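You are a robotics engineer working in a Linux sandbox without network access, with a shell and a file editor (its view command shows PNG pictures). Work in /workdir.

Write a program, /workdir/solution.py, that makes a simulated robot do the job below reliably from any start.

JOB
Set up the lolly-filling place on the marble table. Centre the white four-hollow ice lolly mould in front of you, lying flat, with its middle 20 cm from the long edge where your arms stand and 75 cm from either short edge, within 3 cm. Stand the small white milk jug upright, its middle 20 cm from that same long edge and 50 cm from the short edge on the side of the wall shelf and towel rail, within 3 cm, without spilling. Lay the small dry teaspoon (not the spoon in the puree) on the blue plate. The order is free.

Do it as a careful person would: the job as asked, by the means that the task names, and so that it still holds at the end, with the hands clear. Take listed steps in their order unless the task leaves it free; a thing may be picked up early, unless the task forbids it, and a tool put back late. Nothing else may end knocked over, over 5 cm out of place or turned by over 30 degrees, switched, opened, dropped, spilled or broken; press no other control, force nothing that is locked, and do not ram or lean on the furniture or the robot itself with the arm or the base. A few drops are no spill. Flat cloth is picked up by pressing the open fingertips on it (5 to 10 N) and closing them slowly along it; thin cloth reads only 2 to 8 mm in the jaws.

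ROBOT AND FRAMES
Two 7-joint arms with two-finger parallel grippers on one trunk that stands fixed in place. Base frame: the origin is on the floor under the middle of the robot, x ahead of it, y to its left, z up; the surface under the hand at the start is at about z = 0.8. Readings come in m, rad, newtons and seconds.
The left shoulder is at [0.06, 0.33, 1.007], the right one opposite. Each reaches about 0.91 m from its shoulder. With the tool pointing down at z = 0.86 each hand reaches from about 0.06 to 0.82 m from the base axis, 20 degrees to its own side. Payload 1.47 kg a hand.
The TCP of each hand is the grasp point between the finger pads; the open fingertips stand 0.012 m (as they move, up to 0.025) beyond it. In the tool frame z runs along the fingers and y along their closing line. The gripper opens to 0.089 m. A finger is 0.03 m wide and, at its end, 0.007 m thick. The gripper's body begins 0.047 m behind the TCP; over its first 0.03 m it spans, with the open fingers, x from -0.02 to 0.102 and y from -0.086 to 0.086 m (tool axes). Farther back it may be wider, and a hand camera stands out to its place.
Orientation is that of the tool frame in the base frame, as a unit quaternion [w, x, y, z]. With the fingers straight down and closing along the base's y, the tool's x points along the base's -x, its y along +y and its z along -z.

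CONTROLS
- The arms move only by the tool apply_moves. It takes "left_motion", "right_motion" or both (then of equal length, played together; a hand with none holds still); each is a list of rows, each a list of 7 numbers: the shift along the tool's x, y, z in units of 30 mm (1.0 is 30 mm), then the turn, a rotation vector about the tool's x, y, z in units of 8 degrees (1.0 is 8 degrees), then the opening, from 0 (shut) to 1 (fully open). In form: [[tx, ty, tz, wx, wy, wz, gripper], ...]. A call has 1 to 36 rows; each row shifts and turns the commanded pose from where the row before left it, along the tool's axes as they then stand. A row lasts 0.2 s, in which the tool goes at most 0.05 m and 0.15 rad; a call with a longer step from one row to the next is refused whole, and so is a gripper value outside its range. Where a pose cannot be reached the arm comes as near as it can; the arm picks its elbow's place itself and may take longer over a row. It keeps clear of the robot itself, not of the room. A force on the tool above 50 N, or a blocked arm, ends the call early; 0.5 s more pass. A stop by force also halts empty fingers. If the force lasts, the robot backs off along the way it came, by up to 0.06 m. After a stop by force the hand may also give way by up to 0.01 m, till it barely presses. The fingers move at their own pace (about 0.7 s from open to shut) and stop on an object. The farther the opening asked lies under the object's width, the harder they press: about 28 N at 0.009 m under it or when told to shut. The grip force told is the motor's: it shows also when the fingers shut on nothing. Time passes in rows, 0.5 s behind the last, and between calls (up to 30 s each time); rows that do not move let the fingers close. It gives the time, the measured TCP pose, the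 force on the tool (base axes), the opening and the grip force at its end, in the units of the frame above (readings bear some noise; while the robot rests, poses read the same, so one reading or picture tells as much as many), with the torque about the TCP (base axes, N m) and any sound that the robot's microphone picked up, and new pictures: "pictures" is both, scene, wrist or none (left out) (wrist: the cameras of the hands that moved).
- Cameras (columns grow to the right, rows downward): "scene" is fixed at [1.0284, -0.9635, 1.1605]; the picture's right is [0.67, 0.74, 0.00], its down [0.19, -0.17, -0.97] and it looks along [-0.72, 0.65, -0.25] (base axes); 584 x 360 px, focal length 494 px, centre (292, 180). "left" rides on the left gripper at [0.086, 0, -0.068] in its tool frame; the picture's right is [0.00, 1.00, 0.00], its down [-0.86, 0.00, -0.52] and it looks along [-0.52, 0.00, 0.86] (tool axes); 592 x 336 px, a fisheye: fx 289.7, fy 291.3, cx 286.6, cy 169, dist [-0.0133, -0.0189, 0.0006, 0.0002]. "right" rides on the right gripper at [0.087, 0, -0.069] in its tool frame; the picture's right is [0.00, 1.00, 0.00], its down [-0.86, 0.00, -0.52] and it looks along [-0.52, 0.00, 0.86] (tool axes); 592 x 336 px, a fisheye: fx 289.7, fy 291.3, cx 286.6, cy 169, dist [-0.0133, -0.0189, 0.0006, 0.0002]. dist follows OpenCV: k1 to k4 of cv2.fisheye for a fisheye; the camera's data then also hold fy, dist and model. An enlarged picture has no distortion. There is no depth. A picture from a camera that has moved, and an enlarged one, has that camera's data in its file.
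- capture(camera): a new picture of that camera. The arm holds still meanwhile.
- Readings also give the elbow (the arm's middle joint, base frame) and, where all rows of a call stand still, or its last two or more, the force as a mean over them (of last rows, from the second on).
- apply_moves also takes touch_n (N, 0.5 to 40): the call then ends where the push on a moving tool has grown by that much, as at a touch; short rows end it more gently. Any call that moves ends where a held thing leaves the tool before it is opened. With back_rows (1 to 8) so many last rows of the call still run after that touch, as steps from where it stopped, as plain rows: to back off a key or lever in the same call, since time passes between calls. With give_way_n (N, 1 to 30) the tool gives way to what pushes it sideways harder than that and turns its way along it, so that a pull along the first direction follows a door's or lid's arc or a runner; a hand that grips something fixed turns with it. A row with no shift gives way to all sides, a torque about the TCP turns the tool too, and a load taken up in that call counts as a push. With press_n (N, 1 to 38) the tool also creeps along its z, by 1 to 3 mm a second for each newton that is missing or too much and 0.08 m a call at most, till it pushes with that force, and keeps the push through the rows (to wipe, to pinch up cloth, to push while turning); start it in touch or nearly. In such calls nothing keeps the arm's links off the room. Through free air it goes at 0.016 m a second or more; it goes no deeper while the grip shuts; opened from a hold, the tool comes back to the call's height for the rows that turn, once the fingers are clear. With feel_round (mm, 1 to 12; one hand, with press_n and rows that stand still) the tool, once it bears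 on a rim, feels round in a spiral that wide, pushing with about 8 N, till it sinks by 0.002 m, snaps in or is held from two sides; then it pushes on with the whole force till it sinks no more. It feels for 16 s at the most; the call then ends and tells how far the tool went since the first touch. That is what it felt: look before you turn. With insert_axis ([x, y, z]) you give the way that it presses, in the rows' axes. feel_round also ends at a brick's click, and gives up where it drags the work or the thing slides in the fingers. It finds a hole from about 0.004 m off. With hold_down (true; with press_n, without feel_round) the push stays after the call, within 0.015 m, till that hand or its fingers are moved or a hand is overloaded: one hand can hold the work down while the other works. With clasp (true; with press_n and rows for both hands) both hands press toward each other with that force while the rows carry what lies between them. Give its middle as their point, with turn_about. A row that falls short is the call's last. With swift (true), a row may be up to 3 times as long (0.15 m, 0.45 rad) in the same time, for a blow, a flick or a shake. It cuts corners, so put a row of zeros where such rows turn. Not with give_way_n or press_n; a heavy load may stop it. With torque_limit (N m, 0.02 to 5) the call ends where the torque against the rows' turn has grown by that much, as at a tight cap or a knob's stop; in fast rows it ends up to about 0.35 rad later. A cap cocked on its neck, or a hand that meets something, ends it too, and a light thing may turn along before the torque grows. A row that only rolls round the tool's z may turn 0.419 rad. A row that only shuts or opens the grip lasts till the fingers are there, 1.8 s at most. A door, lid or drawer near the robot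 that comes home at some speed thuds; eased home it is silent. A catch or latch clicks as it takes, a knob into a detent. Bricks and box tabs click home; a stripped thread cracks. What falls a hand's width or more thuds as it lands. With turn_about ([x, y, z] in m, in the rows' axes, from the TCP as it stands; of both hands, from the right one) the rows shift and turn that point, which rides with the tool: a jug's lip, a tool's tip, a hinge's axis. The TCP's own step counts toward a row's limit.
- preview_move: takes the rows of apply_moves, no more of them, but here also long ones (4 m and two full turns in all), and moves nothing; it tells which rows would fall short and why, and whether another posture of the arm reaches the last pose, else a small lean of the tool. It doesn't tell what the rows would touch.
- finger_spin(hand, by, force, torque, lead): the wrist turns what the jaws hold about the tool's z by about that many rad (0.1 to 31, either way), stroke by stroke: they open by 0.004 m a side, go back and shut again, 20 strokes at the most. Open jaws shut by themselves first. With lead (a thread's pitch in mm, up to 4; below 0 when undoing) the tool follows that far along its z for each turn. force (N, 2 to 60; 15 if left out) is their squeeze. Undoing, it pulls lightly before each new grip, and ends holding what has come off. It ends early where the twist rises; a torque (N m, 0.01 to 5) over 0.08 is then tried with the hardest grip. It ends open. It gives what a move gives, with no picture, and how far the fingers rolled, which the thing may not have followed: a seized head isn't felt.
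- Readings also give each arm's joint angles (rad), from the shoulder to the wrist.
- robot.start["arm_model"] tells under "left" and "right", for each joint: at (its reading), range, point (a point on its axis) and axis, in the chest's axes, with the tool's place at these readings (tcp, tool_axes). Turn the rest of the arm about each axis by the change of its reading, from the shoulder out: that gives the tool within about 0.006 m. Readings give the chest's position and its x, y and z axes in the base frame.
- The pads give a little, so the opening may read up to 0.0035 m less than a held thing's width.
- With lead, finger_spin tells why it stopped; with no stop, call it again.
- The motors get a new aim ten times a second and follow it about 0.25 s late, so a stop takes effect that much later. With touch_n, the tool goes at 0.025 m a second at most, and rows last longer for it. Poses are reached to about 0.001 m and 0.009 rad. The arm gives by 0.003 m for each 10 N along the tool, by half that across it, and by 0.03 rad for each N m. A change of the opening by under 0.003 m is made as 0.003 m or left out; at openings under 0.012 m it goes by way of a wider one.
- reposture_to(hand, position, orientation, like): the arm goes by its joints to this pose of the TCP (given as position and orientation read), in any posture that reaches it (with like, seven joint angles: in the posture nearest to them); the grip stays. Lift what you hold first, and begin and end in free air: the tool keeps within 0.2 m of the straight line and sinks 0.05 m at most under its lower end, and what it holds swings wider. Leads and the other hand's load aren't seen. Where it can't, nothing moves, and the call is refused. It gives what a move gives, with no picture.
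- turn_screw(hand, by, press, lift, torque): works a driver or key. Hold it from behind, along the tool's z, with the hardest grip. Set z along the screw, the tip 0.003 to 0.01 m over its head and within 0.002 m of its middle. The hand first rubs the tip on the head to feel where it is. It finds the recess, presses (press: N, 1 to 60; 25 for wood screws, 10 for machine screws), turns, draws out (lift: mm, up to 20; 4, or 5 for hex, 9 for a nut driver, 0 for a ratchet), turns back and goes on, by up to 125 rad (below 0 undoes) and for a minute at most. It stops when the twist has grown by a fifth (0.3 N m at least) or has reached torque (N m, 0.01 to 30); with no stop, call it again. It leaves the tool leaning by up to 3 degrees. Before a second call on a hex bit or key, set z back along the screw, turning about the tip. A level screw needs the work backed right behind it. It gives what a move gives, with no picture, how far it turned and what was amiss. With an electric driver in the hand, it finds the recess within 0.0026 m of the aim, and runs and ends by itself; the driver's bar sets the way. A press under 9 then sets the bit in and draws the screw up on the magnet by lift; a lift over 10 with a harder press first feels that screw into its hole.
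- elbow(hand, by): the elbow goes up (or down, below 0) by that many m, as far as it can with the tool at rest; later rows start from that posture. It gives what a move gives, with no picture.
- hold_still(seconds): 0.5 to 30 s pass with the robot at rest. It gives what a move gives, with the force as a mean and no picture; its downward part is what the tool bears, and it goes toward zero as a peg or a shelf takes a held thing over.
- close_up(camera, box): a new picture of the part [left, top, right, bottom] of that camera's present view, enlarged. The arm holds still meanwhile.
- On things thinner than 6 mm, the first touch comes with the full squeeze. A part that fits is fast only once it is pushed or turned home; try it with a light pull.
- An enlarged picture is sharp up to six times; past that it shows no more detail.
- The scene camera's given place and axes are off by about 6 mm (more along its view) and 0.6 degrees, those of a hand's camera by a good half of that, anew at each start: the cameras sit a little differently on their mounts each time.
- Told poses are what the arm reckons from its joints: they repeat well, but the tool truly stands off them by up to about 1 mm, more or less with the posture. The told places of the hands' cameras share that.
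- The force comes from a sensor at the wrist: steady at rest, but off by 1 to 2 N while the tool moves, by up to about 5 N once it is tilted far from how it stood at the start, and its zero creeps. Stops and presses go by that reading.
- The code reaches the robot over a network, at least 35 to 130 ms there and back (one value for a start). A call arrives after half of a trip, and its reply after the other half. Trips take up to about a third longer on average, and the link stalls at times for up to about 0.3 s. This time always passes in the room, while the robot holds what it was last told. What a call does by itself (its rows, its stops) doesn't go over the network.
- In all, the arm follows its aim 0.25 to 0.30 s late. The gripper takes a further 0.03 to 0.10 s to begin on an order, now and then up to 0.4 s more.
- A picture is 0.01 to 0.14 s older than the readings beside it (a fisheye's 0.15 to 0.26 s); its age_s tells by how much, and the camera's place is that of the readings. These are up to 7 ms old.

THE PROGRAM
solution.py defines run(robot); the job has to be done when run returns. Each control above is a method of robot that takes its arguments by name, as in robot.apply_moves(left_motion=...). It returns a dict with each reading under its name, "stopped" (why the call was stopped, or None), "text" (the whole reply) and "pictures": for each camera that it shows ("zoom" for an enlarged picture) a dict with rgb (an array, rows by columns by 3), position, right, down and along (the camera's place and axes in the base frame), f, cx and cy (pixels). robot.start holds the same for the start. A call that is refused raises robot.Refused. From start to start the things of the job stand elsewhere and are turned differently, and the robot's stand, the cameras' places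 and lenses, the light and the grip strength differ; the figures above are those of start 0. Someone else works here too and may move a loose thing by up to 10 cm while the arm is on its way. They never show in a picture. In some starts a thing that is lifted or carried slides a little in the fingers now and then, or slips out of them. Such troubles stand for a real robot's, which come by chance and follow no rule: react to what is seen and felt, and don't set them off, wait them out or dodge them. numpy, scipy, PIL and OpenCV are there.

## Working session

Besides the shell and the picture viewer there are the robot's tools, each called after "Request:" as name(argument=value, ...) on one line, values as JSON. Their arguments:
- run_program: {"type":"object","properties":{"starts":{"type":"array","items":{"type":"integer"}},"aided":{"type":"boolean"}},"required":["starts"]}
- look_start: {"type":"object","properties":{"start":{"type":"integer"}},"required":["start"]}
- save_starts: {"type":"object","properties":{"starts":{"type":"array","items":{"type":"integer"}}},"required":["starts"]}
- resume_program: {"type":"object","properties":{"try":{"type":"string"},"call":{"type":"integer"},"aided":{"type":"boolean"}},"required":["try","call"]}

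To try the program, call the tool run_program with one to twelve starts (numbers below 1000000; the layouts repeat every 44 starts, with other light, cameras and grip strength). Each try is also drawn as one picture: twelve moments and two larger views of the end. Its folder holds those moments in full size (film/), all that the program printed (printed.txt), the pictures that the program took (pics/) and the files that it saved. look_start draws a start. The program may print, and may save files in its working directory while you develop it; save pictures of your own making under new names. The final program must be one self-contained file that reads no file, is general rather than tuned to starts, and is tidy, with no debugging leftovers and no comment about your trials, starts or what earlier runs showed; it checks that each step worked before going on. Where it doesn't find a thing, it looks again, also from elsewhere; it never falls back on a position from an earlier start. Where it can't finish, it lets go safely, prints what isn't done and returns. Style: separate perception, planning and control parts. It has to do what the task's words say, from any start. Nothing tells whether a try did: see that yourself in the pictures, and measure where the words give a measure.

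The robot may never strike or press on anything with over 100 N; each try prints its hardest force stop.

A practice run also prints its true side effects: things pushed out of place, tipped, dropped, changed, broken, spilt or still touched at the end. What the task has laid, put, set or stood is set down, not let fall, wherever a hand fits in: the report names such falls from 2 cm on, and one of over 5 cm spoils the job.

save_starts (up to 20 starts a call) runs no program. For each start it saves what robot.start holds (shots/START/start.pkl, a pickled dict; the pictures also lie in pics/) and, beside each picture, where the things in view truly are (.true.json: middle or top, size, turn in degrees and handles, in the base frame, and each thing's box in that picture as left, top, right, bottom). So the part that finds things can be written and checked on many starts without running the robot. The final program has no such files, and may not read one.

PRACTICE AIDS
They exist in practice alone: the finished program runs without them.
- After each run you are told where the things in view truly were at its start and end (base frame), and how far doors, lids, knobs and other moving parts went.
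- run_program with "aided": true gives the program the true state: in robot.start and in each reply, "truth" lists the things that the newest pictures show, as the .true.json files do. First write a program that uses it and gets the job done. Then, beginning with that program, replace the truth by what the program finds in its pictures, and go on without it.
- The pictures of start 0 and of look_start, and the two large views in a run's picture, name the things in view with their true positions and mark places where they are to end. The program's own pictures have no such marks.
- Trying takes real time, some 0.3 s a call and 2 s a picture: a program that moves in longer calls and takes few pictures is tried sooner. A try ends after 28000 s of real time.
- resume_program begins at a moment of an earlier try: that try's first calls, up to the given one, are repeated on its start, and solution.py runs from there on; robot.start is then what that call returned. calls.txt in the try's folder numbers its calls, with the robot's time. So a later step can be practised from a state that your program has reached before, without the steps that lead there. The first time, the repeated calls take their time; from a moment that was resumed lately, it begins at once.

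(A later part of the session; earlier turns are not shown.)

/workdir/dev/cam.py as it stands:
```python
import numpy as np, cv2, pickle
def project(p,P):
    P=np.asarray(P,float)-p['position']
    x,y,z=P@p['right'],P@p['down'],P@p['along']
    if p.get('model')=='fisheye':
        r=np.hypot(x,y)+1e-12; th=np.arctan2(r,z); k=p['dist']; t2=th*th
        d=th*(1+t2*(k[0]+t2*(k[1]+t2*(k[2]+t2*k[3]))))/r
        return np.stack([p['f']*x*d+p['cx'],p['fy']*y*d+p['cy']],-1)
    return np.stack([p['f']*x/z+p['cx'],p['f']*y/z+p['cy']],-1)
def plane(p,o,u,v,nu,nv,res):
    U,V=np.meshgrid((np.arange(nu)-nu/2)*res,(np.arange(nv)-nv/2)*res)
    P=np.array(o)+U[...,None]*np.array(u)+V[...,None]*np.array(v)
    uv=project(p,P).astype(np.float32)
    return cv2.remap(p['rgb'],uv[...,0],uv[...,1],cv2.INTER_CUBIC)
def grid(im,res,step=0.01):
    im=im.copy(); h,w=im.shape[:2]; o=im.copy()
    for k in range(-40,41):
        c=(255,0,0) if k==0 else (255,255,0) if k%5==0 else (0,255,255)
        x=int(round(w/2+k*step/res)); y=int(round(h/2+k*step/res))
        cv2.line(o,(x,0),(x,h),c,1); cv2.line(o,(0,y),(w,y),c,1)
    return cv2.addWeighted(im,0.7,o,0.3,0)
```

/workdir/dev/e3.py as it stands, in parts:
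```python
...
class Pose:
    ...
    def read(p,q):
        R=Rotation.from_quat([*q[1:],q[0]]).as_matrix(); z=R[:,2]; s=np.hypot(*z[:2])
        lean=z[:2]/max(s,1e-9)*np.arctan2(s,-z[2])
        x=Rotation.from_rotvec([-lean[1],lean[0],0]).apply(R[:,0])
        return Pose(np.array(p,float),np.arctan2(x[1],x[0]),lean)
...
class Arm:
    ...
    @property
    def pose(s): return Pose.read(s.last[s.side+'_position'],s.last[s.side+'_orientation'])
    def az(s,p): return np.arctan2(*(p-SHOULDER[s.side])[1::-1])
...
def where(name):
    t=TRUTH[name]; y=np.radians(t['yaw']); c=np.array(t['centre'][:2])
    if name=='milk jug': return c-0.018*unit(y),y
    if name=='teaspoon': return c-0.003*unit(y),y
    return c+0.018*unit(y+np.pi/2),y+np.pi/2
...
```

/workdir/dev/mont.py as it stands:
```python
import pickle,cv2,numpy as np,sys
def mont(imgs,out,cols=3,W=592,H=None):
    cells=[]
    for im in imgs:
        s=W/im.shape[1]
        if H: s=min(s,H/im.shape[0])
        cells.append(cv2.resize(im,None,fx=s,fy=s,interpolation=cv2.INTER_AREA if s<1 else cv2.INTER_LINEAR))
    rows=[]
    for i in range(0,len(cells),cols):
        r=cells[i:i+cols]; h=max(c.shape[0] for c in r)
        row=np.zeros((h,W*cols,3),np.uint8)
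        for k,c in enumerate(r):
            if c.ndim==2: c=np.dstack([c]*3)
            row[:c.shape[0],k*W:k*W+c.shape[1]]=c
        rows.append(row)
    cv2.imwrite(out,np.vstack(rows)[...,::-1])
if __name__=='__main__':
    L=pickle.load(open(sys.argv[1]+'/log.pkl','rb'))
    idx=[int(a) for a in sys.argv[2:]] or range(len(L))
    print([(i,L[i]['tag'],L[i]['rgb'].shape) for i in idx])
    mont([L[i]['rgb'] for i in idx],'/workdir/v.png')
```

```bash
cd /workdir; f(){ sed -E 's/\[(-?[0-9.]+, ){6}(-?[0-9.]+)\]//; s/ +/ /g; s/err \[[^]]*\]//; s/stopped in row [0-9]+ \([a-z ]+\): //; s/the force on the tool changed[a-z ]*/TOUCH /' | cut -c1-140; }; grep -B5 -A1 "0.781, -0.331, 0.807\] -88.0 4" runs/005_start1/trace.txt | f; echo; grep -B5 -A1 "0.608, 0.116, 0.813\] -134.0 0" runs/005_start23/trace.txt | f; python3 - <<'E'
import sys; sys.path.insert(0,'dev')
from cam import *; from mont import mont
L=pickle.load(open('runs/005_start10/log.pkl','rb'))
ims=[p['rgb'] for p in L if p['tag']=='teaspoon hover'][1:4]
for s in (1,2,5,10,23,28):
    L=pickle.load(open(f'runs/005_start{s}/log.pkl','rb'))
    ims+=[L[1]['rgb'],L[4]['rgb']]
mont(ims,'v.png',3,560)
E
```

```text
grip 0.04 0.04 0.2 [-0.7, 0.2, -0.1] [-0.03, -0.11, -0.01] None
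right to [ 0.483 -0. 0.966] lean 14  0.006 st 0.452 [-0.2, -0.1, -0.5] 0.04 elb 1.295 91.1 
right to [ 0.747 -0.247 0.956] lean 6  0.005 st 0.62 [-0.3, 0.4, 0.1] 0.04 elb 1.1779 95.2 
grip 0.018 0.018 0.1 [-0.3, 0.4, -0.4] [-0.06, -0.05, -0.02] None
right to [ 0.747 -0.247 0.84 ] lean 6  0.004 st 0.595 [0.1, 0.1, -0.2] 0.018 elb 1.162 98.1 
 MOVED move teaspoon [0.75, -0.25, 0.807] -> [0.781, -0.331, 0.807] -88.0 4
right to [ 0.747 -0.247 0.821] lean 6  0.002 st 0.593 TOUCH [-0.5, 0.0, 0.6] 0.018 elb 1.158 101.3 

right to [ 0.43 -0.09 1.024] lean 0  0.002 st 0.45 [-0.3, -0.2, -0.3] 0.0888 elb 1.3039 70.6 
right to [ 0.33 -0.58 1.1 ] lean 0  0.007 st 0.448 [-0.2, 0.0, 0.0] 0.0888 elb 1.2962 75.4 
left to [0.666 0.065 0.967] lean 0  0.002 st 0.621 [0.4, -0.2, -0.4] 0.0888 elb 1.1859 79.8 
grip 0.04 0.0397 0.0 [0.4, -0.1, -0.2] [0.01, 0.07, -0.01] None
left to [0.666 0.065 0.862] lean 0  0.002 st 0.595 [-0.3, 0.1, 0.3] 0.0397 elb 1.176 82.9 
 MOVED move ice lolly mould [0.654, 0.078, 0.813] -> [0.608, 0.116, 0.813] -134.0 0
left to [0.666 0.065 0.837] lean 0  0.004 st 0.591 TOUCH [0.0, 0.1, 0.7] 0.0397 elb 1.1728 84.4 
```

View /workdir/v.png

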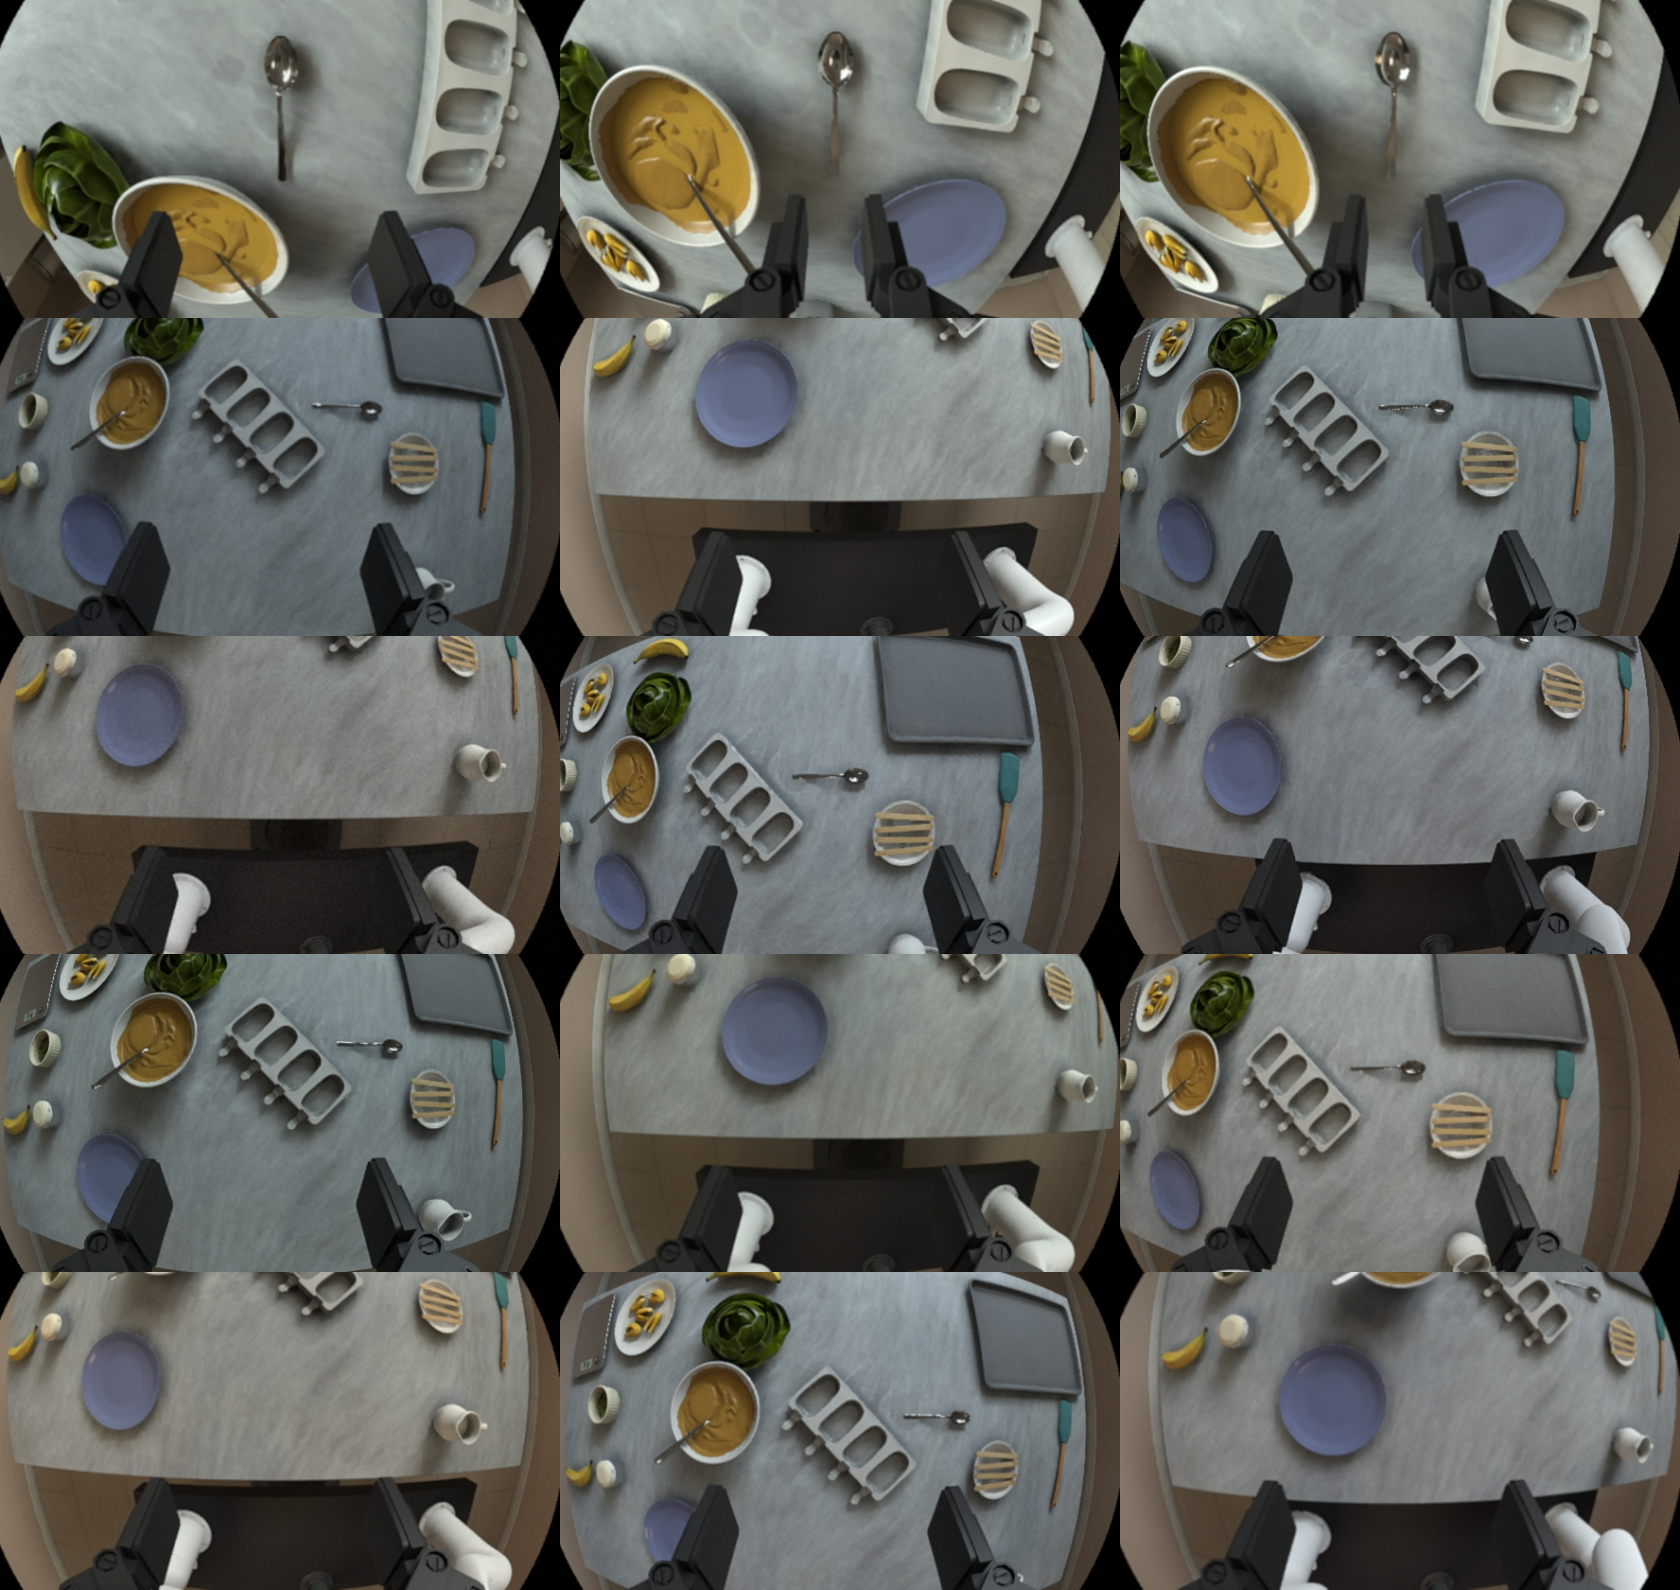

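```bash
mkdir -p /workdir/src; cd /workdir; cat > src/a_head.py <<'E'
"""Set up the lolly-filling place: centre the mould, stand the jug, lay the teaspoon on the plate.

Parts: geometry and the things' shapes, perception (hand cameras), planning (grasps and routes),
control (arm moves and grips), and the job that ties them together.
Units are metres, radians and newtons, in the base frame; a "height" counts from the table top.
"""
import itertools
from dataclasses import dataclass, field, replace

import cv2
import numpy as np
from scipy import fft, ndimage, optimize
from scipy.spatial.transform import Rotation

# ======================================================================================
# Geometry
# ======================================================================================

TABLE_Z = 0.80
TABLE_LENGTH = 1.50


def wrap(angle):
    return (angle + np.pi) % (2 * np.pi) - np.pi


def unit(angle):
    return np.array([np.cos(angle), np.sin(angle)])


def turned(points, angle):
    """Plane points or vectors, turned about the origin."""
    c, s = np.cos(angle), np.sin(angle)
    return np.asarray(points) @ np.array([[c, s], [-s, c]])


def norm(vector):
    return float(np.linalg.norm(vector))


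def fingertip_reach(opening):
    """How far the fingertips stand beyond the TCP; the fingers swing on a parallelogram."""
    return np.sqrt(0.055 ** 2 - (opening / 2 - 0.009) ** 2) - 0.030


@dataclass(frozen=True)
class Place:
    """Where a thing lies on the table: its origin and the direction of its own x axis."""
    xy: np.ndarray
    yaw: float

    def point(self, local):
        return self.xy + turned(local, self.yaw)


@dataclass(frozen=True)
class Pose:
    """A tool pose. heading: the side that the camera is on; lean: the way and angle that the
    fingers point off the vertical."""
    p: np.ndarray
    heading: float
    lean: np.ndarray = field(default_factory=lambda: np.zeros(2))

    @property
    def axes(self):
        tilt = Rotation.from_rotvec([self.lean[1], -self.lean[0], 0.0]).as_matrix()
        c, s = unit(self.heading)
        return tilt @ np.array([[c, s, 0.0], [s, -c, 0.0], [0.0, 0.0, -1.0]])

    @staticmethod
    def from_reading(position, quaternion):
        axes = Rotation.from_quat([*quaternion[1:], quaternion[0]]).as_matrix()
        fingers = axes[:, 2]
        sine = norm(fingers[:2])
        lean = fingers[:2] / max(sine, 1e-9) * np.arctan2(sine, -fingers[2])
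        side = Rotation.from_rotvec([-lean[1], lean[0], 0.0]).apply(axes[:, 0])
        return Pose(np.array(position, float), float(np.arctan2(side[1], side[0])), lean)

    def raised(self, by):
        return replace(self, p=self.p + [0.0, 0.0, by])

    def carried(self, source, target):
        """The pose that this one becomes when a held thing goes from one place to another."""
        turn = target.yaw - source.yaw
        xy = target.xy + turned(self.p[:2] - source.xy, turn)
        return Pose(np.r_[xy, self.p[2]], self.heading + turn, turned(self.lean, turn))


class Grid:
    """A raster over the table; rows run along x, columns along y."""

    def __init__(self, low, high, cell):
        self.low, self.cell = np.array(low, float), cell
        steps = [np.arange(a, b, cell, dtype=np.float32) for a, b in zip(low, high)]
        self.xy = np.stack(np.meshgrid(*steps, indexing="ij"), -1)
        self.shape = self.xy.shape[:2]

    def index(self, xy):
        return (np.asarray(xy) - self.low) / self.cell

    def sample(self, image, xy, order=1):
        at = np.moveaxis(self.index(xy), -1, 0)
        return ndimage.map_coordinates(image, at, order=order, mode="nearest")

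E
cat > src/b_shapes.py <<'E'

# ======================================================================================
# The things' shapes
# ======================================================================================

def curve(corners, height, weight=1.0):
    """An edge that a camera sees from above: (height, points, normal angles, weights)."""
    corners = np.array(corners, float)
    run = np.r_[0, np.cumsum(np.linalg.norm(np.diff(corners, axis=0), axis=1))]
    at = np.linspace(0, run[-1], int(run[-1] / 0.0015) + 2)
    points = np.stack([np.interp(at, run, corners[:, k]) for k in (0, 1)], 1)
    step = np.diff(points, axis=0)
    return (height, (points[1:] + points[:-1]) / 2, np.arctan2(step[:, 0], -step[:, 1]),
            np.full(len(step), weight))


def mirrored(half):
    """The closed outline of a shape that is symmetric about its x axis."""
    half = np.array(half, float)
    return np.vstack([half, half[::-1] * [1, -1], half[:1]])


def ellipse(centre, a, b):
    return centre + unit(np.linspace(0, 2 * np.pi, 73)).T * [a, b]


def box_points(x0, x1, y0, y1, step=0.008):
    xs, ys = (np.linspace(a, b, int(np.ceil((b - a) / step)) + 1) for a, b in ((x0, x1), (y0, y1)))
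    return np.array(list(itertools.product(xs, ys)))


def disc_points(radius):
    inner = box_points(-radius, radius, -radius, radius)
    return np.vstack([inner[np.hypot(*inner.T) < radius], ellipse((0, 0), radius, radius)[::2]])


@dataclass(frozen=True, eq=False)
class Shape:
    """What is known of a thing, in its own frame. Each is symmetric about its x axis."""
    name: str
    edges: list             # curves that it is recognised by
    footprint: np.ndarray   # points that it covers
    height: float
    middle: float = 0.0     # x of its middle
    channel: str = "grey"   # the picture channel that shows its edges
    sure: float = 0.4       # the match score from which it counts as seen
    round: bool = False


def mould_shape():
    """Origin in the middle of the block, x along the hollows and away from the stick tabs."""
    hollow = mirrored([(0.044, 0.003), (0.042, 0.010), (0.037, 0.0155), (0.030, 0.0188),
                       (0.015, 0.021), (0.0, 0.022), (-0.020, 0.0226), (-0.030, 0.0218),
                       (-0.037, 0.0185), (-0.0405, 0.012), (-0.0415, 0.003)])
    outline = [(0.048, 0.0), (0.048, 0.110), (0.046, 0.116), (0.040, 0.118), (-0.040, 0.118),
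               (-0.046, 0.116), (-0.048, 0.110)]
    for y in (0.09, 0.03):
        outline += [(-0.048, y + 0.01), (-0.0437, y + 0.009), (-0.0437, y - 0.009), (-0.048, y - 0.01)]
    edges = [curve(mirrored(outline), 0.026)]
    for y in (-0.09, -0.03, 0.03, 0.09):
        edges += [curve(hollow + [0, y], 0.026), curve(ellipse((-0.076, y), 0.007, 0.0075), 0.020, 2)]
    footprint = np.vstack([box_points(-0.049, 0.049, -0.12, 0.12), box_points(-0.085, -0.055, -0.098, 0.098)])
    return Shape("mould", edges, footprint, 0.026, middle=-0.018)


def jug_shape():
    """Origin on the body's axis, x toward the handle."""
    angles = np.radians(np.arange(-180, 181, 5))
    radius = np.interp(np.abs(angles), np.radians([0, 135, 157, 170, 180]), [0.031, 0.031, 0.0328, 0.0365, 0.0386])
    edges = [curve((unit(angles) * (radius - wall)).T, 0.099, weight) for wall, weight in ((0, 1), (0.0035, 0.6))]
    for y in (-0.0058, 0.0058):
        edges += [curve([(0.036, y), (0.060, y)], 0.082, 1.5), curve([(0.060, y), (0.072, y)], 0.070, 1.5)]
    footprint = np.vstack([disc_points(0.038), box_points(0.04, 0.077, -0.006, 0.006)])
    return Shape("jug", edges, footprint, 0.10, middle=0.019)


def spoon_shape():
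    """Origin half way along, x toward the bowl."""
    edges = [curve(ellipse((0.048, 0), 0.022, 0.0143), 0.011, 1.5)]
    for side in (-1, 1):
        edges += [curve([(0.025, 0.0028 * side), (0.015, 0.0018 * side), (-0.015, 0.0033 * side)], 0.011),
                  curve([(-0.015, 0.0033 * side), (-0.060, 0.0046 * side), (-0.067, 0.004 * side),
                         (-0.070, 0.0)], 0.004)]
    footprint = np.vstack([box_points(-0.07, 0.02, -0.004, 0.004), box_points(0.028, 0.07, -0.014, 0.014)])
    return Shape("teaspoon", edges, footprint, 0.014)


def plate_shape():
    edges = [curve(ellipse((0, 0), 0.099, 0.099), 0.019)]
    return Shape("plate", edges, disc_points(0.1), 0.02, channel="blue", round=True)


MOULD, JUG, SPOON, PLATE = mould_shape(), jug_shape(), spoon_shape(), plate_shape()

E
cat > src/c_perc.py <<'E'

# ======================================================================================
# Perception
# ======================================================================================

def blur(image, sigma):
    if np.iscomplexobj(image):
        return blur(image.real, sigma) + 1j * blur(image.imag, sigma)
    return cv2.GaussianBlur(np.ascontiguousarray(image, np.float32), (0, 0), sigma)


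class View:
    """One picture of a hand's fisheye camera, with the hand's own fingers masked out."""

    def __init__(self, picture, side, pose, opening):
        self.side = side
        self.position = np.array(picture["position"], np.float32)
        self.axes = np.array([picture[k] for k in ("right", "down", "along")], np.float32)
        self.focal = np.array([picture["f"], picture["fy"]], np.float32)
        self.centre = np.array([picture["cx"], picture["cy"]], np.float32)
        self.distortion = [float(k) for k in picture["dist"]]
        log = np.log(picture["rgb"].astype(np.float32) + 12)
        red, green, blue = np.moveaxis(log, -1, 0)
        self.channels = {"grey": log.mean(-1), "blue": blur(blue - (red + green) / 2, 0.8),
                         "warm": blur(red - blue, 0.8)}
        self.usable = self._usable_pixels(pose, opening)

    def project(self, points):
        local = (np.asarray(points, np.float32) - self.position) @ self.axes.T
        radius = np.hypot(local[..., 0], local[..., 1]) + 1e-9
        angle = np.arctan2(radius, local[..., 2])
        k, square = self.distortion, angle * angle
        bent = angle * (1 + square * (k[0] + square * (k[1] + square * (k[2] + square * k[3]))))
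        return local[..., :2] * (bent / radius)[..., None] * self.focal + self.centre

    def _usable_pixels(self, pose, opening):
        rows, columns = self.channels["grey"].shape
        mask = np.zeros((rows, columns), np.uint8)
        cv2.circle(mask, tuple(int(c) for c in self.centre), int(0.98 * self.focal[0]), 1, -1)
        mask[:2] = mask[-2:] = mask[:, :2] = mask[:, -2:] = 0
        half, tip = opening / 2, fingertip_reach(opening)
        for sign in (-1, 1):
            finger = [(x, sign * y, z) for x in (-0.018, 0.018) for y, z in (
                (half - 0.003, tip + 0.003), (half + 0.011, tip + 0.003),
                (half - 0.003, tip - 0.06), (half + 0.024, tip - 0.05))]
            links = [(x, sign * y, z) for x in (-0.02, 0.021) for y, z in (
                (half, tip - 0.045), (half + 0.030, tip - 0.045), (0.0, -0.06), (half + 0.035, -0.07))]
            for part in (finger, links):
                pixels = self.project(pose.p + np.array(part) @ pose.axes.T)
                cv2.fillConvexPoly(mask, cv2.convexHull(pixels.astype(np.int32)), 0)
        return mask.astype(np.float32)

    def rectify(self, channel, grid, height):
        """The picture laid onto a level plane, and how far each cell of it can be trusted."""
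        points = np.dstack([grid.xy, np.full(grid.shape, TABLE_Z + height, np.float32)])
        pixels = self.project(points)
        image = cv2.remap(self.channels[channel], pixels, None, cv2.INTER_LINEAR, borderMode=cv2.BORDER_REPLICATE)
        usable = cv2.erode(cv2.remap(self.usable, pixels, None, cv2.INTER_NEAREST), np.ones((5, 5), np.uint8))
        ray = points - self.position
        pixel_size = (ray * ray).sum(-1) / (np.abs(ray[..., 2]) * self.focal[0] + 1e-6)
        return image, usable / (1 + (pixel_size / max(0.003, grid.cell)) ** 4)


def gradient(image):
    smooth = blur(image, 0.7)
    return cv2.Sobel(smooth, cv2.CV_32F, 0, 1) + 1j * cv2.Sobel(smooth, cv2.CV_32F, 1, 0)


def edge_field(views, channel, grid, height):
    """Edges at one height, averaged over the views, as complex numbers with twice the normal's
    angle (light-to-dark and dark-to-light count alike); and which cells were seen."""
    total, trust = np.zeros(grid.shape, np.complex64), np.zeros(grid.shape, np.float32)
    for view in views:
        image, weight = view.rectify(channel, grid, height)
        if weight.max() < 0.1:
            continue
        slope = gradient(image)
        size = np.abs(slope)
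        grain = 4 * np.median(size[weight > 0.05]) + 1e-3
        total += weight * slope ** 2 / (size ** 2 + grain ** 2)
        trust += weight
    return total / np.maximum(trust, 0.1), np.minimum(trust / 0.1, 1)


class Matcher:
    """Fits a shape's edges to what some views show of a part of the table."""

    def __init__(self, shape, views, grid, floor=0.0):
        self.shape, self.grid = shape, grid
        self.layers = []
        for height in sorted({edge[0] for edge in shape.edges}):
            points, normals, weights = (np.concatenate([e[k] for e in shape.edges if e[0] == height]) for k in (1, 2, 3))
            edges, seen = edge_field(views, shape.channel, grid, height + floor)
            self.layers.append((points, weights * np.exp(-2j * normals), edges, seen))
        self.weight = sum(np.abs(layer[1]).sum() for layer in self.layers)

    def _fraction(self, found, seen):
        return found / np.maximum(seen, 0.7 * self.weight)

    def score(self, place):
        found = visible = 0.0
        for points, template, edges, seen in self.layers:
            at = place.point(points)
            found += (self.grid.sample(edges, at) * template * np.exp(-2j * place.yaw)).real.sum()
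            visible += self.grid.sample(seen, at) @ np.abs(template)
        return float(self._fraction(found, visible))

    def scan(self):
        """The best score and yaw for each cell, from correlations at all yaws."""
        size = [fft.next_fast_len(n) for n in self.grid.shape]
        spectra = [(fft.fft2(blur(edges, 0.8), size), fft.fft2(seen, size)) for _, _, edges, seen in self.layers]
        best, best_yaw = np.full(size, -1.0), np.zeros(size)
        for yaw in [0.0] if self.shape.round else np.radians(np.arange(0, 360, 4)):
            found = visible = 0
            for (points, template, _, _), (edges, seen) in zip(self.layers, spectra):
                kernel, cover = np.zeros(size, np.complex64), np.zeros(size, np.float32)
                at = tuple(np.rint(-turned(points, yaw) / self.grid.cell).astype(int).T)
                np.add.at(kernel, at, template * np.exp(-2j * yaw))
                np.add.at(cover, at, np.abs(template))
                found, visible = found + edges * fft.fft2(kernel), visible + seen * fft.fft2(cover)
            score = self._fraction(fft.ifft2(found).real, fft.ifft2(visible).real)
            best_yaw[score > best] = yaw
            best = np.maximum(best, score)
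        rows, columns = self.grid.shape
        return best[:rows, :columns], best_yaw[:rows, :columns]

    def refine(self, place):
        def as_place(v):
            return Place(place.xy + v[:2] * 0.002, wrap(place.yaw + v[2] * 0.03))
        fit = optimize.minimize(lambda v: -self.score(as_place(v)), np.zeros(3), method="Nelder-Mead",
                                options={"initial_simplex": np.vstack([np.zeros(3), np.eye(3)]),
                                         "xatol": 0.05, "fatol": 1e-3})
        return -fit.fun, as_place(fit.x)

    def candidates(self, allowed, count=4):
        """The best few (score, place) among the allowed cells, best first."""
        score, yaws = self.scan()
        score = np.where(allowed, score, -1.0)
        found = []
        for _ in range(count):
            cell = np.unravel_index(score.argmax(), score.shape)
            xy = self.grid.xy[cell].astype(float)
            found.append(max((self.refine(Place(xy, yaws[cell] + flip)) for flip in (0, np.pi)), key=lambda c: c[0]))
            score[np.linalg.norm(self.grid.xy - xy, axis=-1) < 0.02] = -1.0
        return sorted(found, key=lambda c: -c[0])

E
cat > dev/data.py <<'E'
import sys,pickle,time,glob; sys.path.insert(0,'/workdir/dev')
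from mont import mont
exec(''.join(open(f).read() for f in sorted(glob.glob('/workdir/src/[a-d]_*.py'))))
NAMES={'milk jug':JUG,'ice lolly mould':MOULD,'teaspoon':SPOON,'side plate':PLATE}
def true_place(t):
    y=np.radians(t['yaw']); c=np.array(t['centre'][:2]); s=NAMES[t['name']]
    if s is MOULD: y+=np.pi/2
    return Place(c-s.middle*unit(y),wrap(y))
def load(run):
    L=pickle.load(open(run+'/log.pkl','rb')); out=[]
    for p in L:
        if 'fy' not in p: continue
        q=Rotation.from_matrix(p['tcp'][1]).as_quat()
        v=View(p,p['hand'],Pose.from_reading(p['tcp'][0],[q[3],*q[:3]]),p['opening']); v.tag=p['tag']; v.rgb=p['rgb']; v.opening=p['opening']
        v.truth={t['name']:t for t in p.get('truth') or []}; out.append(v)
    return out
RUNS=['/workdir/runs/005_start%d'%s for s in (1,2,5,10,23,28)]
E
cat > dev/t2.py <<'E'
exec(open('/workdir/dev/data.py').read())
for run in RUNS:
    V=load(run); S=[v for v in V if v.tag=='survey']; T={}
    for v in S: T.update(v.truth)
    g=Grid((0.1,-0.9),(1.1,1.0),0.003); tb=np.array(T['marble table']['top'][:2])
    ok=(np.abs(g.xy-tb)<[0.42,0.75]).all(-1)
    for n,s in NAMES.items():
        t=time.time(); C=Matcher(s,S,g).candidates(ok); tp=true_place(T[n])
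        print(run[-2:],s.name,'err',np.round((C[0][1].xy-tp.xy)*1000,1),round(np.degrees(wrap(C[0][1].yaw-tp.yaw))),[(round(c[0],2),*np.round(c[1].xy-tb,2).tolist()) for c in C],round(time.time()-t,1))
V=load(RUNS[0]); ims=[]
for v in V[7:16]:
    im=v.rgb.copy(); im[v.usable==0,0]=160; ims.append(im)
mont(ims,'v.png',3,500)
E
python3 dev/t2.py
```

```text
t1 jug err [1.2 4.1] 5 [(np.float64(0.53), -0.3, -0.39), (np.float64(0.44), 0.27, 0.12), (np.float64(0.4), 0.28, 0.17), (np.float64(0.39), 0.15, 0.56)] 1.5
t1 mould err [4.2 3. ] 0 [(np.float64(0.53), 0.02, -0.08), (np.float64(0.38), -0.02, -0.12), (np.float64(0.38), 0.06, -0.04), (np.float64(0.27), 0.11, -0.0)] 1.2
t1 teaspoon err [112.3 865.2] 8 [(np.float64(0.63), 0.16, 0.62), (np.float64(0.62), 0.29, -0.74), (np.float64(0.62), 0.11, -0.62), (np.float64(0.58), 0.1, -0.43)] 1.1
t1 plate err [4.9 0.3] -91 [(np.float64(0.89), -0.22, 0.28), (np.float64(0.54), -0.23, 0.29), (np.float64(0.53), 0.27, 0.41), (np.float64(0.46), 0.25, 0.61)] 0.2
t2 jug err [564.6 671.3] -170 [(np.float64(0.46), 0.26, 0.27), (np.float64(0.45), -0.3, -0.4), (np.float64(0.45), 0.06, 0.48), (np.float64(0.0), 0.4, -0.33)] 1.3
t2 mould err [0.3 2.3] 0 [(np.float64(0.64), 0.02, -0.08), (np.float64(0.47), 0.06, -0.04), (np.float64(0.46), -0.03, -0.12), (np.float64(0.3), 0.11, -0.0)] 1.0
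t2 teaspoon err [ 212.9 -456.5] 98 [(np.float64(0.63), 0.26, -0.71), (np.float64(0.59), 0.1, -0.42), (np.float64(0.59), 0.1, -0.56), (np.float64(0.57), 0.1, -0.54)] 1.0
t2 plate err [2.2 1. ] -89 [(np.float64(0.88), -0.22, 0.28), (np.float64(0.43), 0.29, 0.4), (np.float64(0.41), 0.23, 0.13), (np.float64(0.39), -0.03, 0.64)] 0.2
t5 jug err [-0.8  0.4] 2 [(np.float64(0.67), -0.3, -0.4), (np.float64(0.46), 0.08, 0.47), (np.float64(0.42), -0.4, -0.42), (np.float64(0.42), 0.33, -0.61)] 1.4
t5 mould err [1.  1.2] 0 [(np.float64(0.59), 0.02, -0.08), (np.float64(0.43), -0.03, -0.13), (np.float64(0.41), 0.06, -0.04), (np.float64(0.29), -0.07, -0.17)] 1.1
t5 teaspoon err [ 304.1 -174.6] 180 [(np.float64(0.63), 0.35, -0.42), (np.float64(0.62), 0.36, -0.63), (np.float64(0.56), 0.36, -0.6), (np.float64(0.55), 0.1, -0.52)] 1.1
t5 plate err [ 3.4 -1.7] -88 [(np.float64(0.91), -0.22, 0.28), (np.float64(0.91), -0.22, 0.28), (np.float64(0.67), 0.29, 0.4), (np.float64(0.4), 0.27, 0.41)] 0.2
10 jug err [0.2 3.8] 0 [(np.float64(0.52), -0.3, -0.4), (np.float64(0.44), 0.27, 0.19), (np.float64(0.4), 0.29, -0.33), (np.float64(0.37), 0.29, -0.32)] 1.4
10 mould err [-0.8  3.2] 0 [(np.float64(0.61), 0.02, -0.08), (np.float64(0.44), 0.06, -0.04), (np.float64(0.43), -0.03, -0.12), (np.float64(0.31), 0.1, -0.0)] 1.0
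10 teaspoon err [214.3 -90.1] 91 [(np.float64(0.61), 0.26, -0.34), (np.float64(0.61), 0.15, 0.61), (np.float64(0.59), 0.11, -0.61), (np.float64(0.58), 0.3, -0.34)] 1.0
10 plate err [-1.1 -1.7] -90 [(np.float64(0.96), -0.22, 0.28), (np.float64(0.55), 0.29, 0.4), (np.float64(0.52), 0.26, 0.41), (np.float64(0.51), -0.24, 0.29)] 0.2
23 jug err [0.3 7. ] 2 [(np.float64(0.58), -0.3, -0.39), (np.float64(0.46), 0.07, 0.47), (np.float64(0.43), 0.3, -0.42), (np.float64(0.41), 0.33, -0.48)] 1.3
23 mould err [-0.5  2.5] 0 [(np.float64(0.5), 0.02, -0.08), (np.float64(0.37), 0.06, -0.04), (np.float64(0.34), -0.03, -0.12), (np.float64(0.25), 0.1, 0.0)] 1.1
23 teaspoon err [ 323.6 -306.9] -173 [(np.float64(0.73), 0.37, -0.56), (np.float64(0.68), 0.38, -0.59), (np.float64(0.67), 0.38, -0.63), (np.float64(0.65), 0.35, -0.49)] 0.9
23 plate err [-1.  -0.4] 91 [(np.float64(0.92), -0.22, 0.28), (np.float64(0.65), 0.28, 0.4), (np.float64(0.49), -0.24, 0.29), (np.float64(0.47), 0.26, 0.41)] 0.2
28 jug err [-5.9 -3.1] 1 [(np.float64(0.61), -0.31, -0.4), (np.float64(0.43), -0.4, 0.32), (np.float64(0.41), -0.41, -0.23), (np.float64(0.4), 0.35, -0.66)] 1.4
28 mould err [-1.1 -2.5] -1 [(np.float64(0.62), 0.02, -0.09), (np.float64(0.46), -0.03, -0.13), (np.float64(0.45), 0.06, -0.05), (np.float64(0.31), 0.1, -0.0)] 1.0
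28 teaspoon err [ 323.9 -389.4] -7 [(np.float64(0.66), 0.37, -0.64), (np.float64(0.64), 0.37, -0.43), (np.float64(0.64), 0.35, -0.43), (np.float64(0.59), 0.16, 0.62)] 1.0
28 plate err [ 0.7 -2.3] 91 [(np.float64(0.92), -0.22, 0.28), (np.float64(0.73), 0.29, 0.4), (np.float64(0.56), -0.24, 0.29), (np.float64(0.49), 0.27, 0.41)] 0.2
```

View /workdir/v.png

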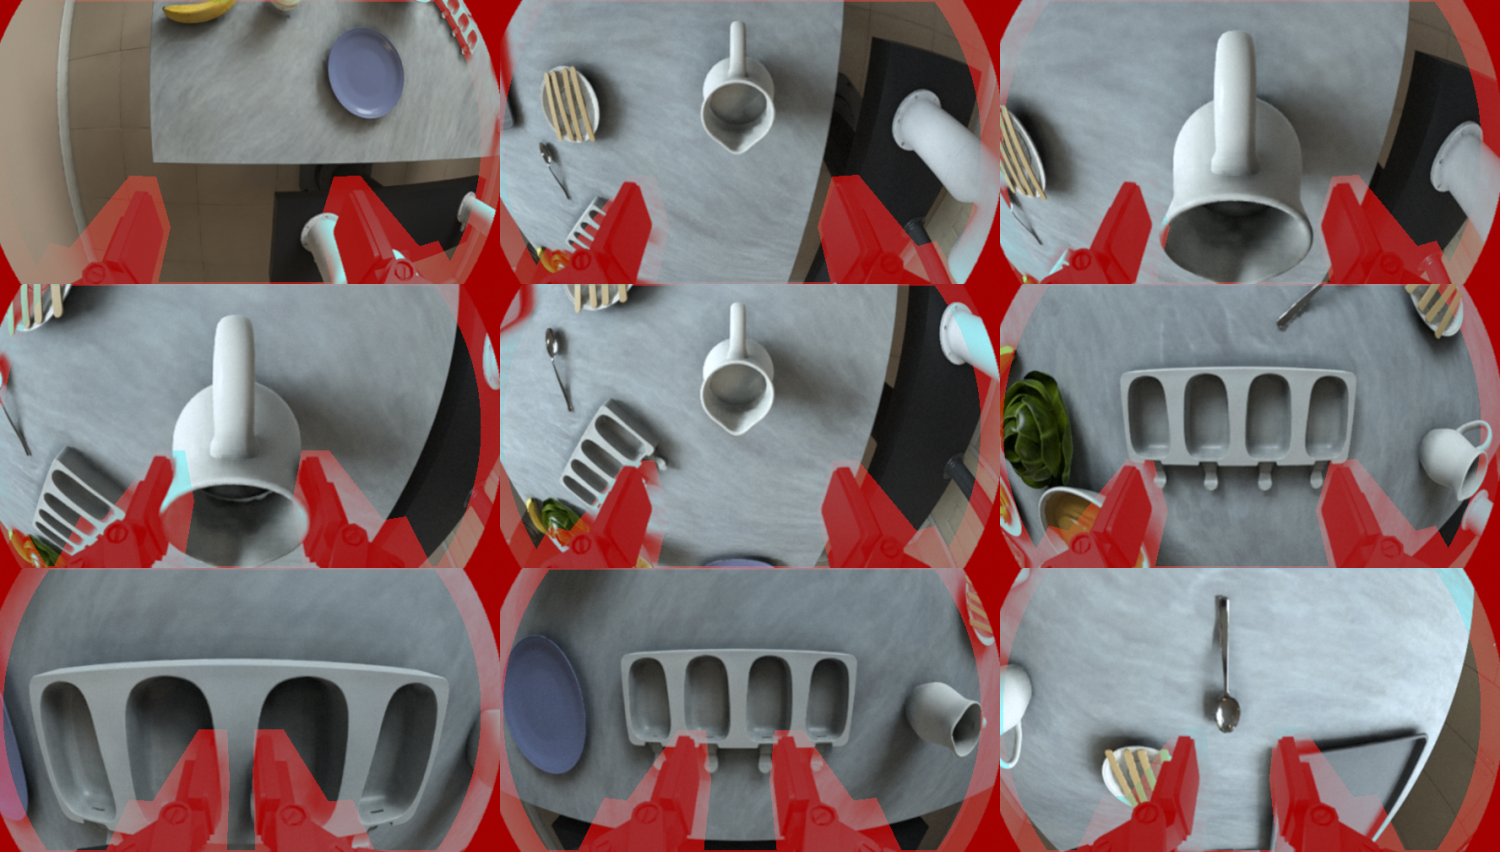

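```bash
cd /workdir; python3 - <<'E'
s=open('src/c_perc.py').read()
s=s.replace('''        self.position = np.array(picture["position"], np.float32)
        self.axes = np.array([picture[k] for k in ("right", "down", "along")], np.float32)
''','''        self.told_position = np.array(picture["position"])
        self.told_axes = np.array([picture[k] for k in ("right", "down", "along")])
        self.correct(mount)
''').replace("def __init__(self, picture, side, pose, opening):","def __init__(self, picture, side, pose, opening, mount=np.zeros(6)):")
s=s.replace('''    def project(self, points):''','''    def correct(self, mount):
        """Allow for the camera's shift and turn on its mount, both in its own axes."""
        self.position = (self.told_position + mount[:3] @ self.told_axes).astype(np.float32)
        self.axes = (Rotation.from_rotvec(mount[3:]).as_matrix().T @ self.told_axes).astype(np.float32)

    def project(self, points):''')
s+='''
def veining(view, grid, sigma):
    """The marble's pattern in a view, and a weight that leaves out things and their shadows."""
    image, weight = view.rectify("grey", grid, 0.0)
    size = np.abs(gradient(image))
    strong = size > 5 * np.median(size[weight > 0.05])
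    weight = weight * (cv2.dilate(strong.astype(np.uint8), np.ones((7, 7), np.uint8)) == 0)
    bare = (weight > 0.02).astype(np.float32)
    fine, coarse = (blur(image * bare, s) / (blur(bare, s) + 1e-3) for s in (sigma, 3 * sigma))
    return fine - coarse, weight * cv2.erode(bare, np.ones((5, 5), np.uint8))


def pattern_shift(view, xy, slope):
    """How the pattern's value at these cells changes with each of the six mount errors."""
    ray = np.c_[xy, np.full(len(xy), TABLE_Z)] - view.position
    pull = np.c_[slope.real, slope.imag, -(slope.real * ray[:, 0] + slope.imag * ray[:, 1]) / ray[:, 2]]
    return np.c_[pull @ view.axes.T, np.cross(ray, pull) @ view.axes.T]


def calibrate_mounts(views, grid, on_table):
    """Each hand camera's mount error: the one that makes the marble's pattern agree in all views."""
    sides = ("left", "right")
    mounts = np.zeros(12)
    prior = np.tile([0.004] * 3 + [0.007] * 3, 2) ** -2.0
    for sigma in (2.5, 2.5, 2.5, 1.5, 1.5, 1.0, 1.0, 1.0):
        patterns = [veining(view, grid, sigma) for view in views]
        normal, pull, spread, count = np.zeros((12, 12)), np.zeros(12), 0.0, 0.0
        for i, j in itertools.combinations(range(len(views)), 2):
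            weight = patterns[i][1] * patterns[j][1] * on_table
            both = weight > 0.1
            if both.sum() < 500:
                continue
            slope = gradient((patterns[i][0] + patterns[j][0]) / 2)[both] / (8 * grid.cell)
            misfit = (patterns[i][0] - patterns[j][0])[both]
            weight = weight[both] / (1 + (misfit / (2 * np.median(np.abs(misfit)))) ** 2)
            change = np.zeros((len(misfit), 12))
            for k, sign in ((i, 1), (j, -1)):
                first = 6 * sides.index(views[k].side)
                change[:, first:first + 6] += sign * pattern_shift(views[k], grid.xy[both], slope)
            normal += change.T @ (change * weight[:, None])
            pull += change.T @ (misfit * weight)
            spread += weight @ misfit ** 2
            count += weight.sum()
        noise = 200 * spread / count
        mounts += np.linalg.solve(normal / noise + np.diag(prior), pull / noise - prior * mounts)
        for view in views:
            view.correct(mounts.reshape(2, 6)[sides.index(view.side)])
        if DEBUG: print(sigma, np.round(mounts*1000,1), np.sqrt(spread/count))
    return dict(zip(sides, mounts.reshape(2, 6)))

DEBUG=False
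'''
open('src/c_perc.py','w').write(s)
E
cat > dev/t3.py <<'E'
exec(open('/workdir/dev/data.py').read())
np.set_printoptions(linewidth=200,suppress=True)
def errs(V):
    out=[]
    for v in V:
        if v.tag.endswith(' hover'):
            n=v.tag[:-6]; tp=true_place(v.truth[n]); g=Grid(tp.xy-0.17,tp.xy+0.17,0.0015)
            sc,pl=Matcher(NAMES[n],[v],g).candidates(np.linalg.norm(g.xy-tp.xy,axis=-1)<0.03,1)[0]
            out.append(f"{v.side[0]}{n[:3]} {sc:.2f} {np.round((pl.xy-tp.xy)*1000,1)}")
    print('   ',' '.join(out[:5]))
for run in RUNS:
    V=load(run); S=[v for v in V if v.tag=='survey']; T={}
    for v in S: T.update(v.truth)
    tb=np.array(T['marble table']['top'][:2]); g=Grid(tb-[0.42,0.75],tb+[0.42,0.75],0.003)
    ok=(np.abs(g.xy-tb)<[0.41,0.74]).all(-1)
    errs(V)
    for k,U in enumerate((S,S+[v for v in V if v.tag.endswith('hover')])):
        DEBUG=run==RUNS[0] and k==0
        for v in V: v.correct(np.zeros(6))
        t=time.time(); m=calibrate_mounts(U,g,ok); print(run[-2:],np.round(m['left']*1000,1),np.round(m['right']*1000,1),round(time.time()-t,1))
        for v in V: v.correct(m[v.side])
        errs(V)
E
python3 dev/t3.py
```

```text
    rmil 0.75 [ 3.8 -3. ] rice 0.66 [ 6.1 -0.5] rtea 0.67 [-3.4  3.4] rtea 0.72 [ 3.3 -0.7] ltea 0.71 [-4.   0.8]
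2.5 [-2.6 -2.3  2.1 -4.5 -3.4 -2.7  2.5 -0.7  0.5 -2.8  3.1 -3.5] 0.0073079253
2.5 [-2.4 -3.3  2.4 -6.8 -3.  -3.6  2.  -1.   0.9 -2.4  4.6 -4.5] 0.0033908177
2.5 [-2.3 -3.4  2.6 -7.8 -2.7 -3.9  1.9 -0.7  1.1 -2.3  5.2 -4.7] 0.0032627077
1.5 [-2.4 -3.8  2.7 -7.8 -2.3 -4.7  1.9 -1.1  1.1 -1.8  5.4 -5.1] 0.0033997628
1.5 [-2.4 -3.8  2.7 -7.7 -2.2 -4.9  1.9 -1.1  1.1 -1.6  5.5 -5.2] 0.0033774914
1.0 [-2.4 -3.8  2.7 -7.6 -2.1 -5.1  2.  -1.1  1.1 -1.5  5.4 -5.2] 0.0039421497
1.0 [-2.4 -3.8  2.7 -7.6 -2.1 -5.1  2.  -1.2  1.1 -1.4  5.4 -5.2] 0.0039416365
1.0 [-2.4 -3.7  2.7 -7.5 -2.  -5.1  2.1 -1.2  1.1 -1.4  5.4 -5.2] 0.003942018
t1 [-2.4 -3.7  2.7 -7.5 -2.  -5.1] [ 2.1 -1.2  1.1 -1.4  5.4 -5.2] 1.6
    rmil 0.75 [ 0.7 -3.8] rice 0.71 [ 4.4 -3.1] rtea 0.67 [0.  3.6] rtea 0.72 [ 0.6 -2. ] ltea 0.72 [-0.6 -0. ]
t1 [ -1.9  -1.9   3.1 -10.4  -1.5  -4.2] [ 2.2  1.9  2.  -2.4  6.1 -4.2] 2.7
    rmil 0.75 [ 0.3 -0.2] rice 0.70 [ 1.8 -0.8] rtea 0.67 [ 0.1 -0.2] rtea 0.72 [-0.1  1.9] ltea 0.72 [-1.5  2.6]
    rmil 0.69 [-1.2 -2.5] lice 0.56 [ 0.5 -1.8] rtea 0.71 [-2.3  0.4] ltea 0.73 [-1.9  1.4] ltea 0.64 [-2.   1.8]
t2 [-0.4 -3.6  1.8 -3.9 -1.5 -6. ] [ 0.4 -1.4  4.2  2.1  1.2  1.8] 1.6
    rmil 0.71 [ 0.3 -1.7] lice 0.66 [ 2.3 -2.6] rtea 0.73 [-1.5  2.6] ltea 0.74 [-0.5 -0.3] ltea 0.65 [-1.3 -0.4]
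t2 [-1.4 -1.8  2.6 -5.7  1.6 -5.3] [ 1.9 -1.9  4.  -2.6  1.   0.8] 3.0
    rmil 0.70 [ 1.9 -2.1] lice 0.66 [ 0.9 -0.7] rtea 0.74 [-0.   1.6] ltea 0.73 [-0.4  2.3] ltea 0.65 [-0.7  1.9]
    rmil 0.66 [-0.4 -2.3] lice 0.65 [ 2.7 -1.8] rtea 0.68 [-1.7  2.7] ltea 0.71 [-0.4  1. ]
t5 [-1.2  2.9 -4.6  1.7 -2.1 -5.4] [ 1.1 -0.6 -1.5 -2.7  0.3  3.8] 1.7
    rmil 0.67 [ 1.1 -2.3] lice 0.60 [1.6 2.3] rtea 0.67 [-0.3  2.6] ltea 0.73 [1.5 1.7]
t5 [-0.3  2.9 -4.8  1.  -3.2 -5.4] [ 1.4 -1.2 -1.6 -5.  -0.1  3.9] 2.7
    rmil 0.67 [ 1.4 -2.1] lice 0.59 [1.  1.9] rtea 0.67 [-0.1  2.5] ltea 0.74 [0.9 1.9]
    rmil 0.72 [ 4.9 -1.8] rice 0.71 [ 5.9 -0.5] rtea 0.65 [-4.6  1.9] ltea 0.71 [-3.1  4.7] ltea 0.44 [-3.2  4.3]
10 [-0.2 -0.2 -2.5  0.4 -9.6  2.3] [ 0.4  2.  -2.2  0.7  0.   5.3] 1.5
    rmil 0.75 [ 3.1 -0.9] rice 0.64 [4.2 0.3] rtea 0.66 [-4.3  0.2] ltea 0.73 [-0.9  3.1] ltea 0.43 [-1.   2.9]
10 [ 1.2 -3.8 -2.2 -4.8 -6.5  3.6] [ 3.4  1.3 -2.4 -0.3  0.9  6.9] 3.1
    rmil 0.74 [-0.1 -1.1] rice 0.64 [ 2.1 -2.4] rtea 0.66 [-1.3  0.5] ltea 0.71 [-2.9  1.6] ltea 0.44 [-2.8  0.8]
    rmil 0.66 [-2.5  0.7] lice 0.66 [ 0.2 -0.4] lice 0.61 [-0.7 -1.4] rtea 0.74 [-3.7  3.7] ltea 0.78 [-1.   1.6]
23 [-3.3  4.7 -4.6  8.  -3.2  1.2] [ 2.9  5.9 -4.6 -0.5  3.6  2.8] 1.7
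    rmil 0.67 [ 1.1 -6.4] lice 0.56 [0.2 5. ] lice 0.56 [-1.1  4.2] rtea 0.74 [-0.2 -2.9] ltea 0.78 [2.8 2.9]
23 [-2.4  3.7 -4.2 12.9 -1.9  0.3] [ 4.   1.8 -4.6 -0.1  4.2  2.6] 3.0
    rmil 0.67 [ 2.  -1.3] lice 0.58 [1.2 2.3] lice 0.58 [-0.1  2. ] rtea 0.75 [1.1 1.7] ltea 0.77 [1.8 1.1]
    rmil 0.78 [-2.9  2.3] rice 0.54 [-1.   1.2] rtea 0.75 [1.2 0.9] ltea 0.78 [-1.5 -4. ]
28 [-2.4  4.9  4.7  8.1 -0.6  0.3] [ 2.7  1.6 -0.8 -1.2 -4.3 -4.4] 1.8
    rmil 0.77 [-4.4  4.1] rice 0.52 [-3.5  1.7] rtea 0.75 [ 2.7 -1.3] ltea 0.79 [1.2 0.4]
28 [-4.   6.5  4.8 15.4 -1.5 -1.2] [ 0.4 -1.1 -0.3  0.3 -4.9 -4.6] 2.7
    rmil 0.77 [-2.2  0.9] rice 0.55 [0.2 0.5] rtea 0.74 [0.1 2. ] ltea 0.79 [3.  0.5]
```

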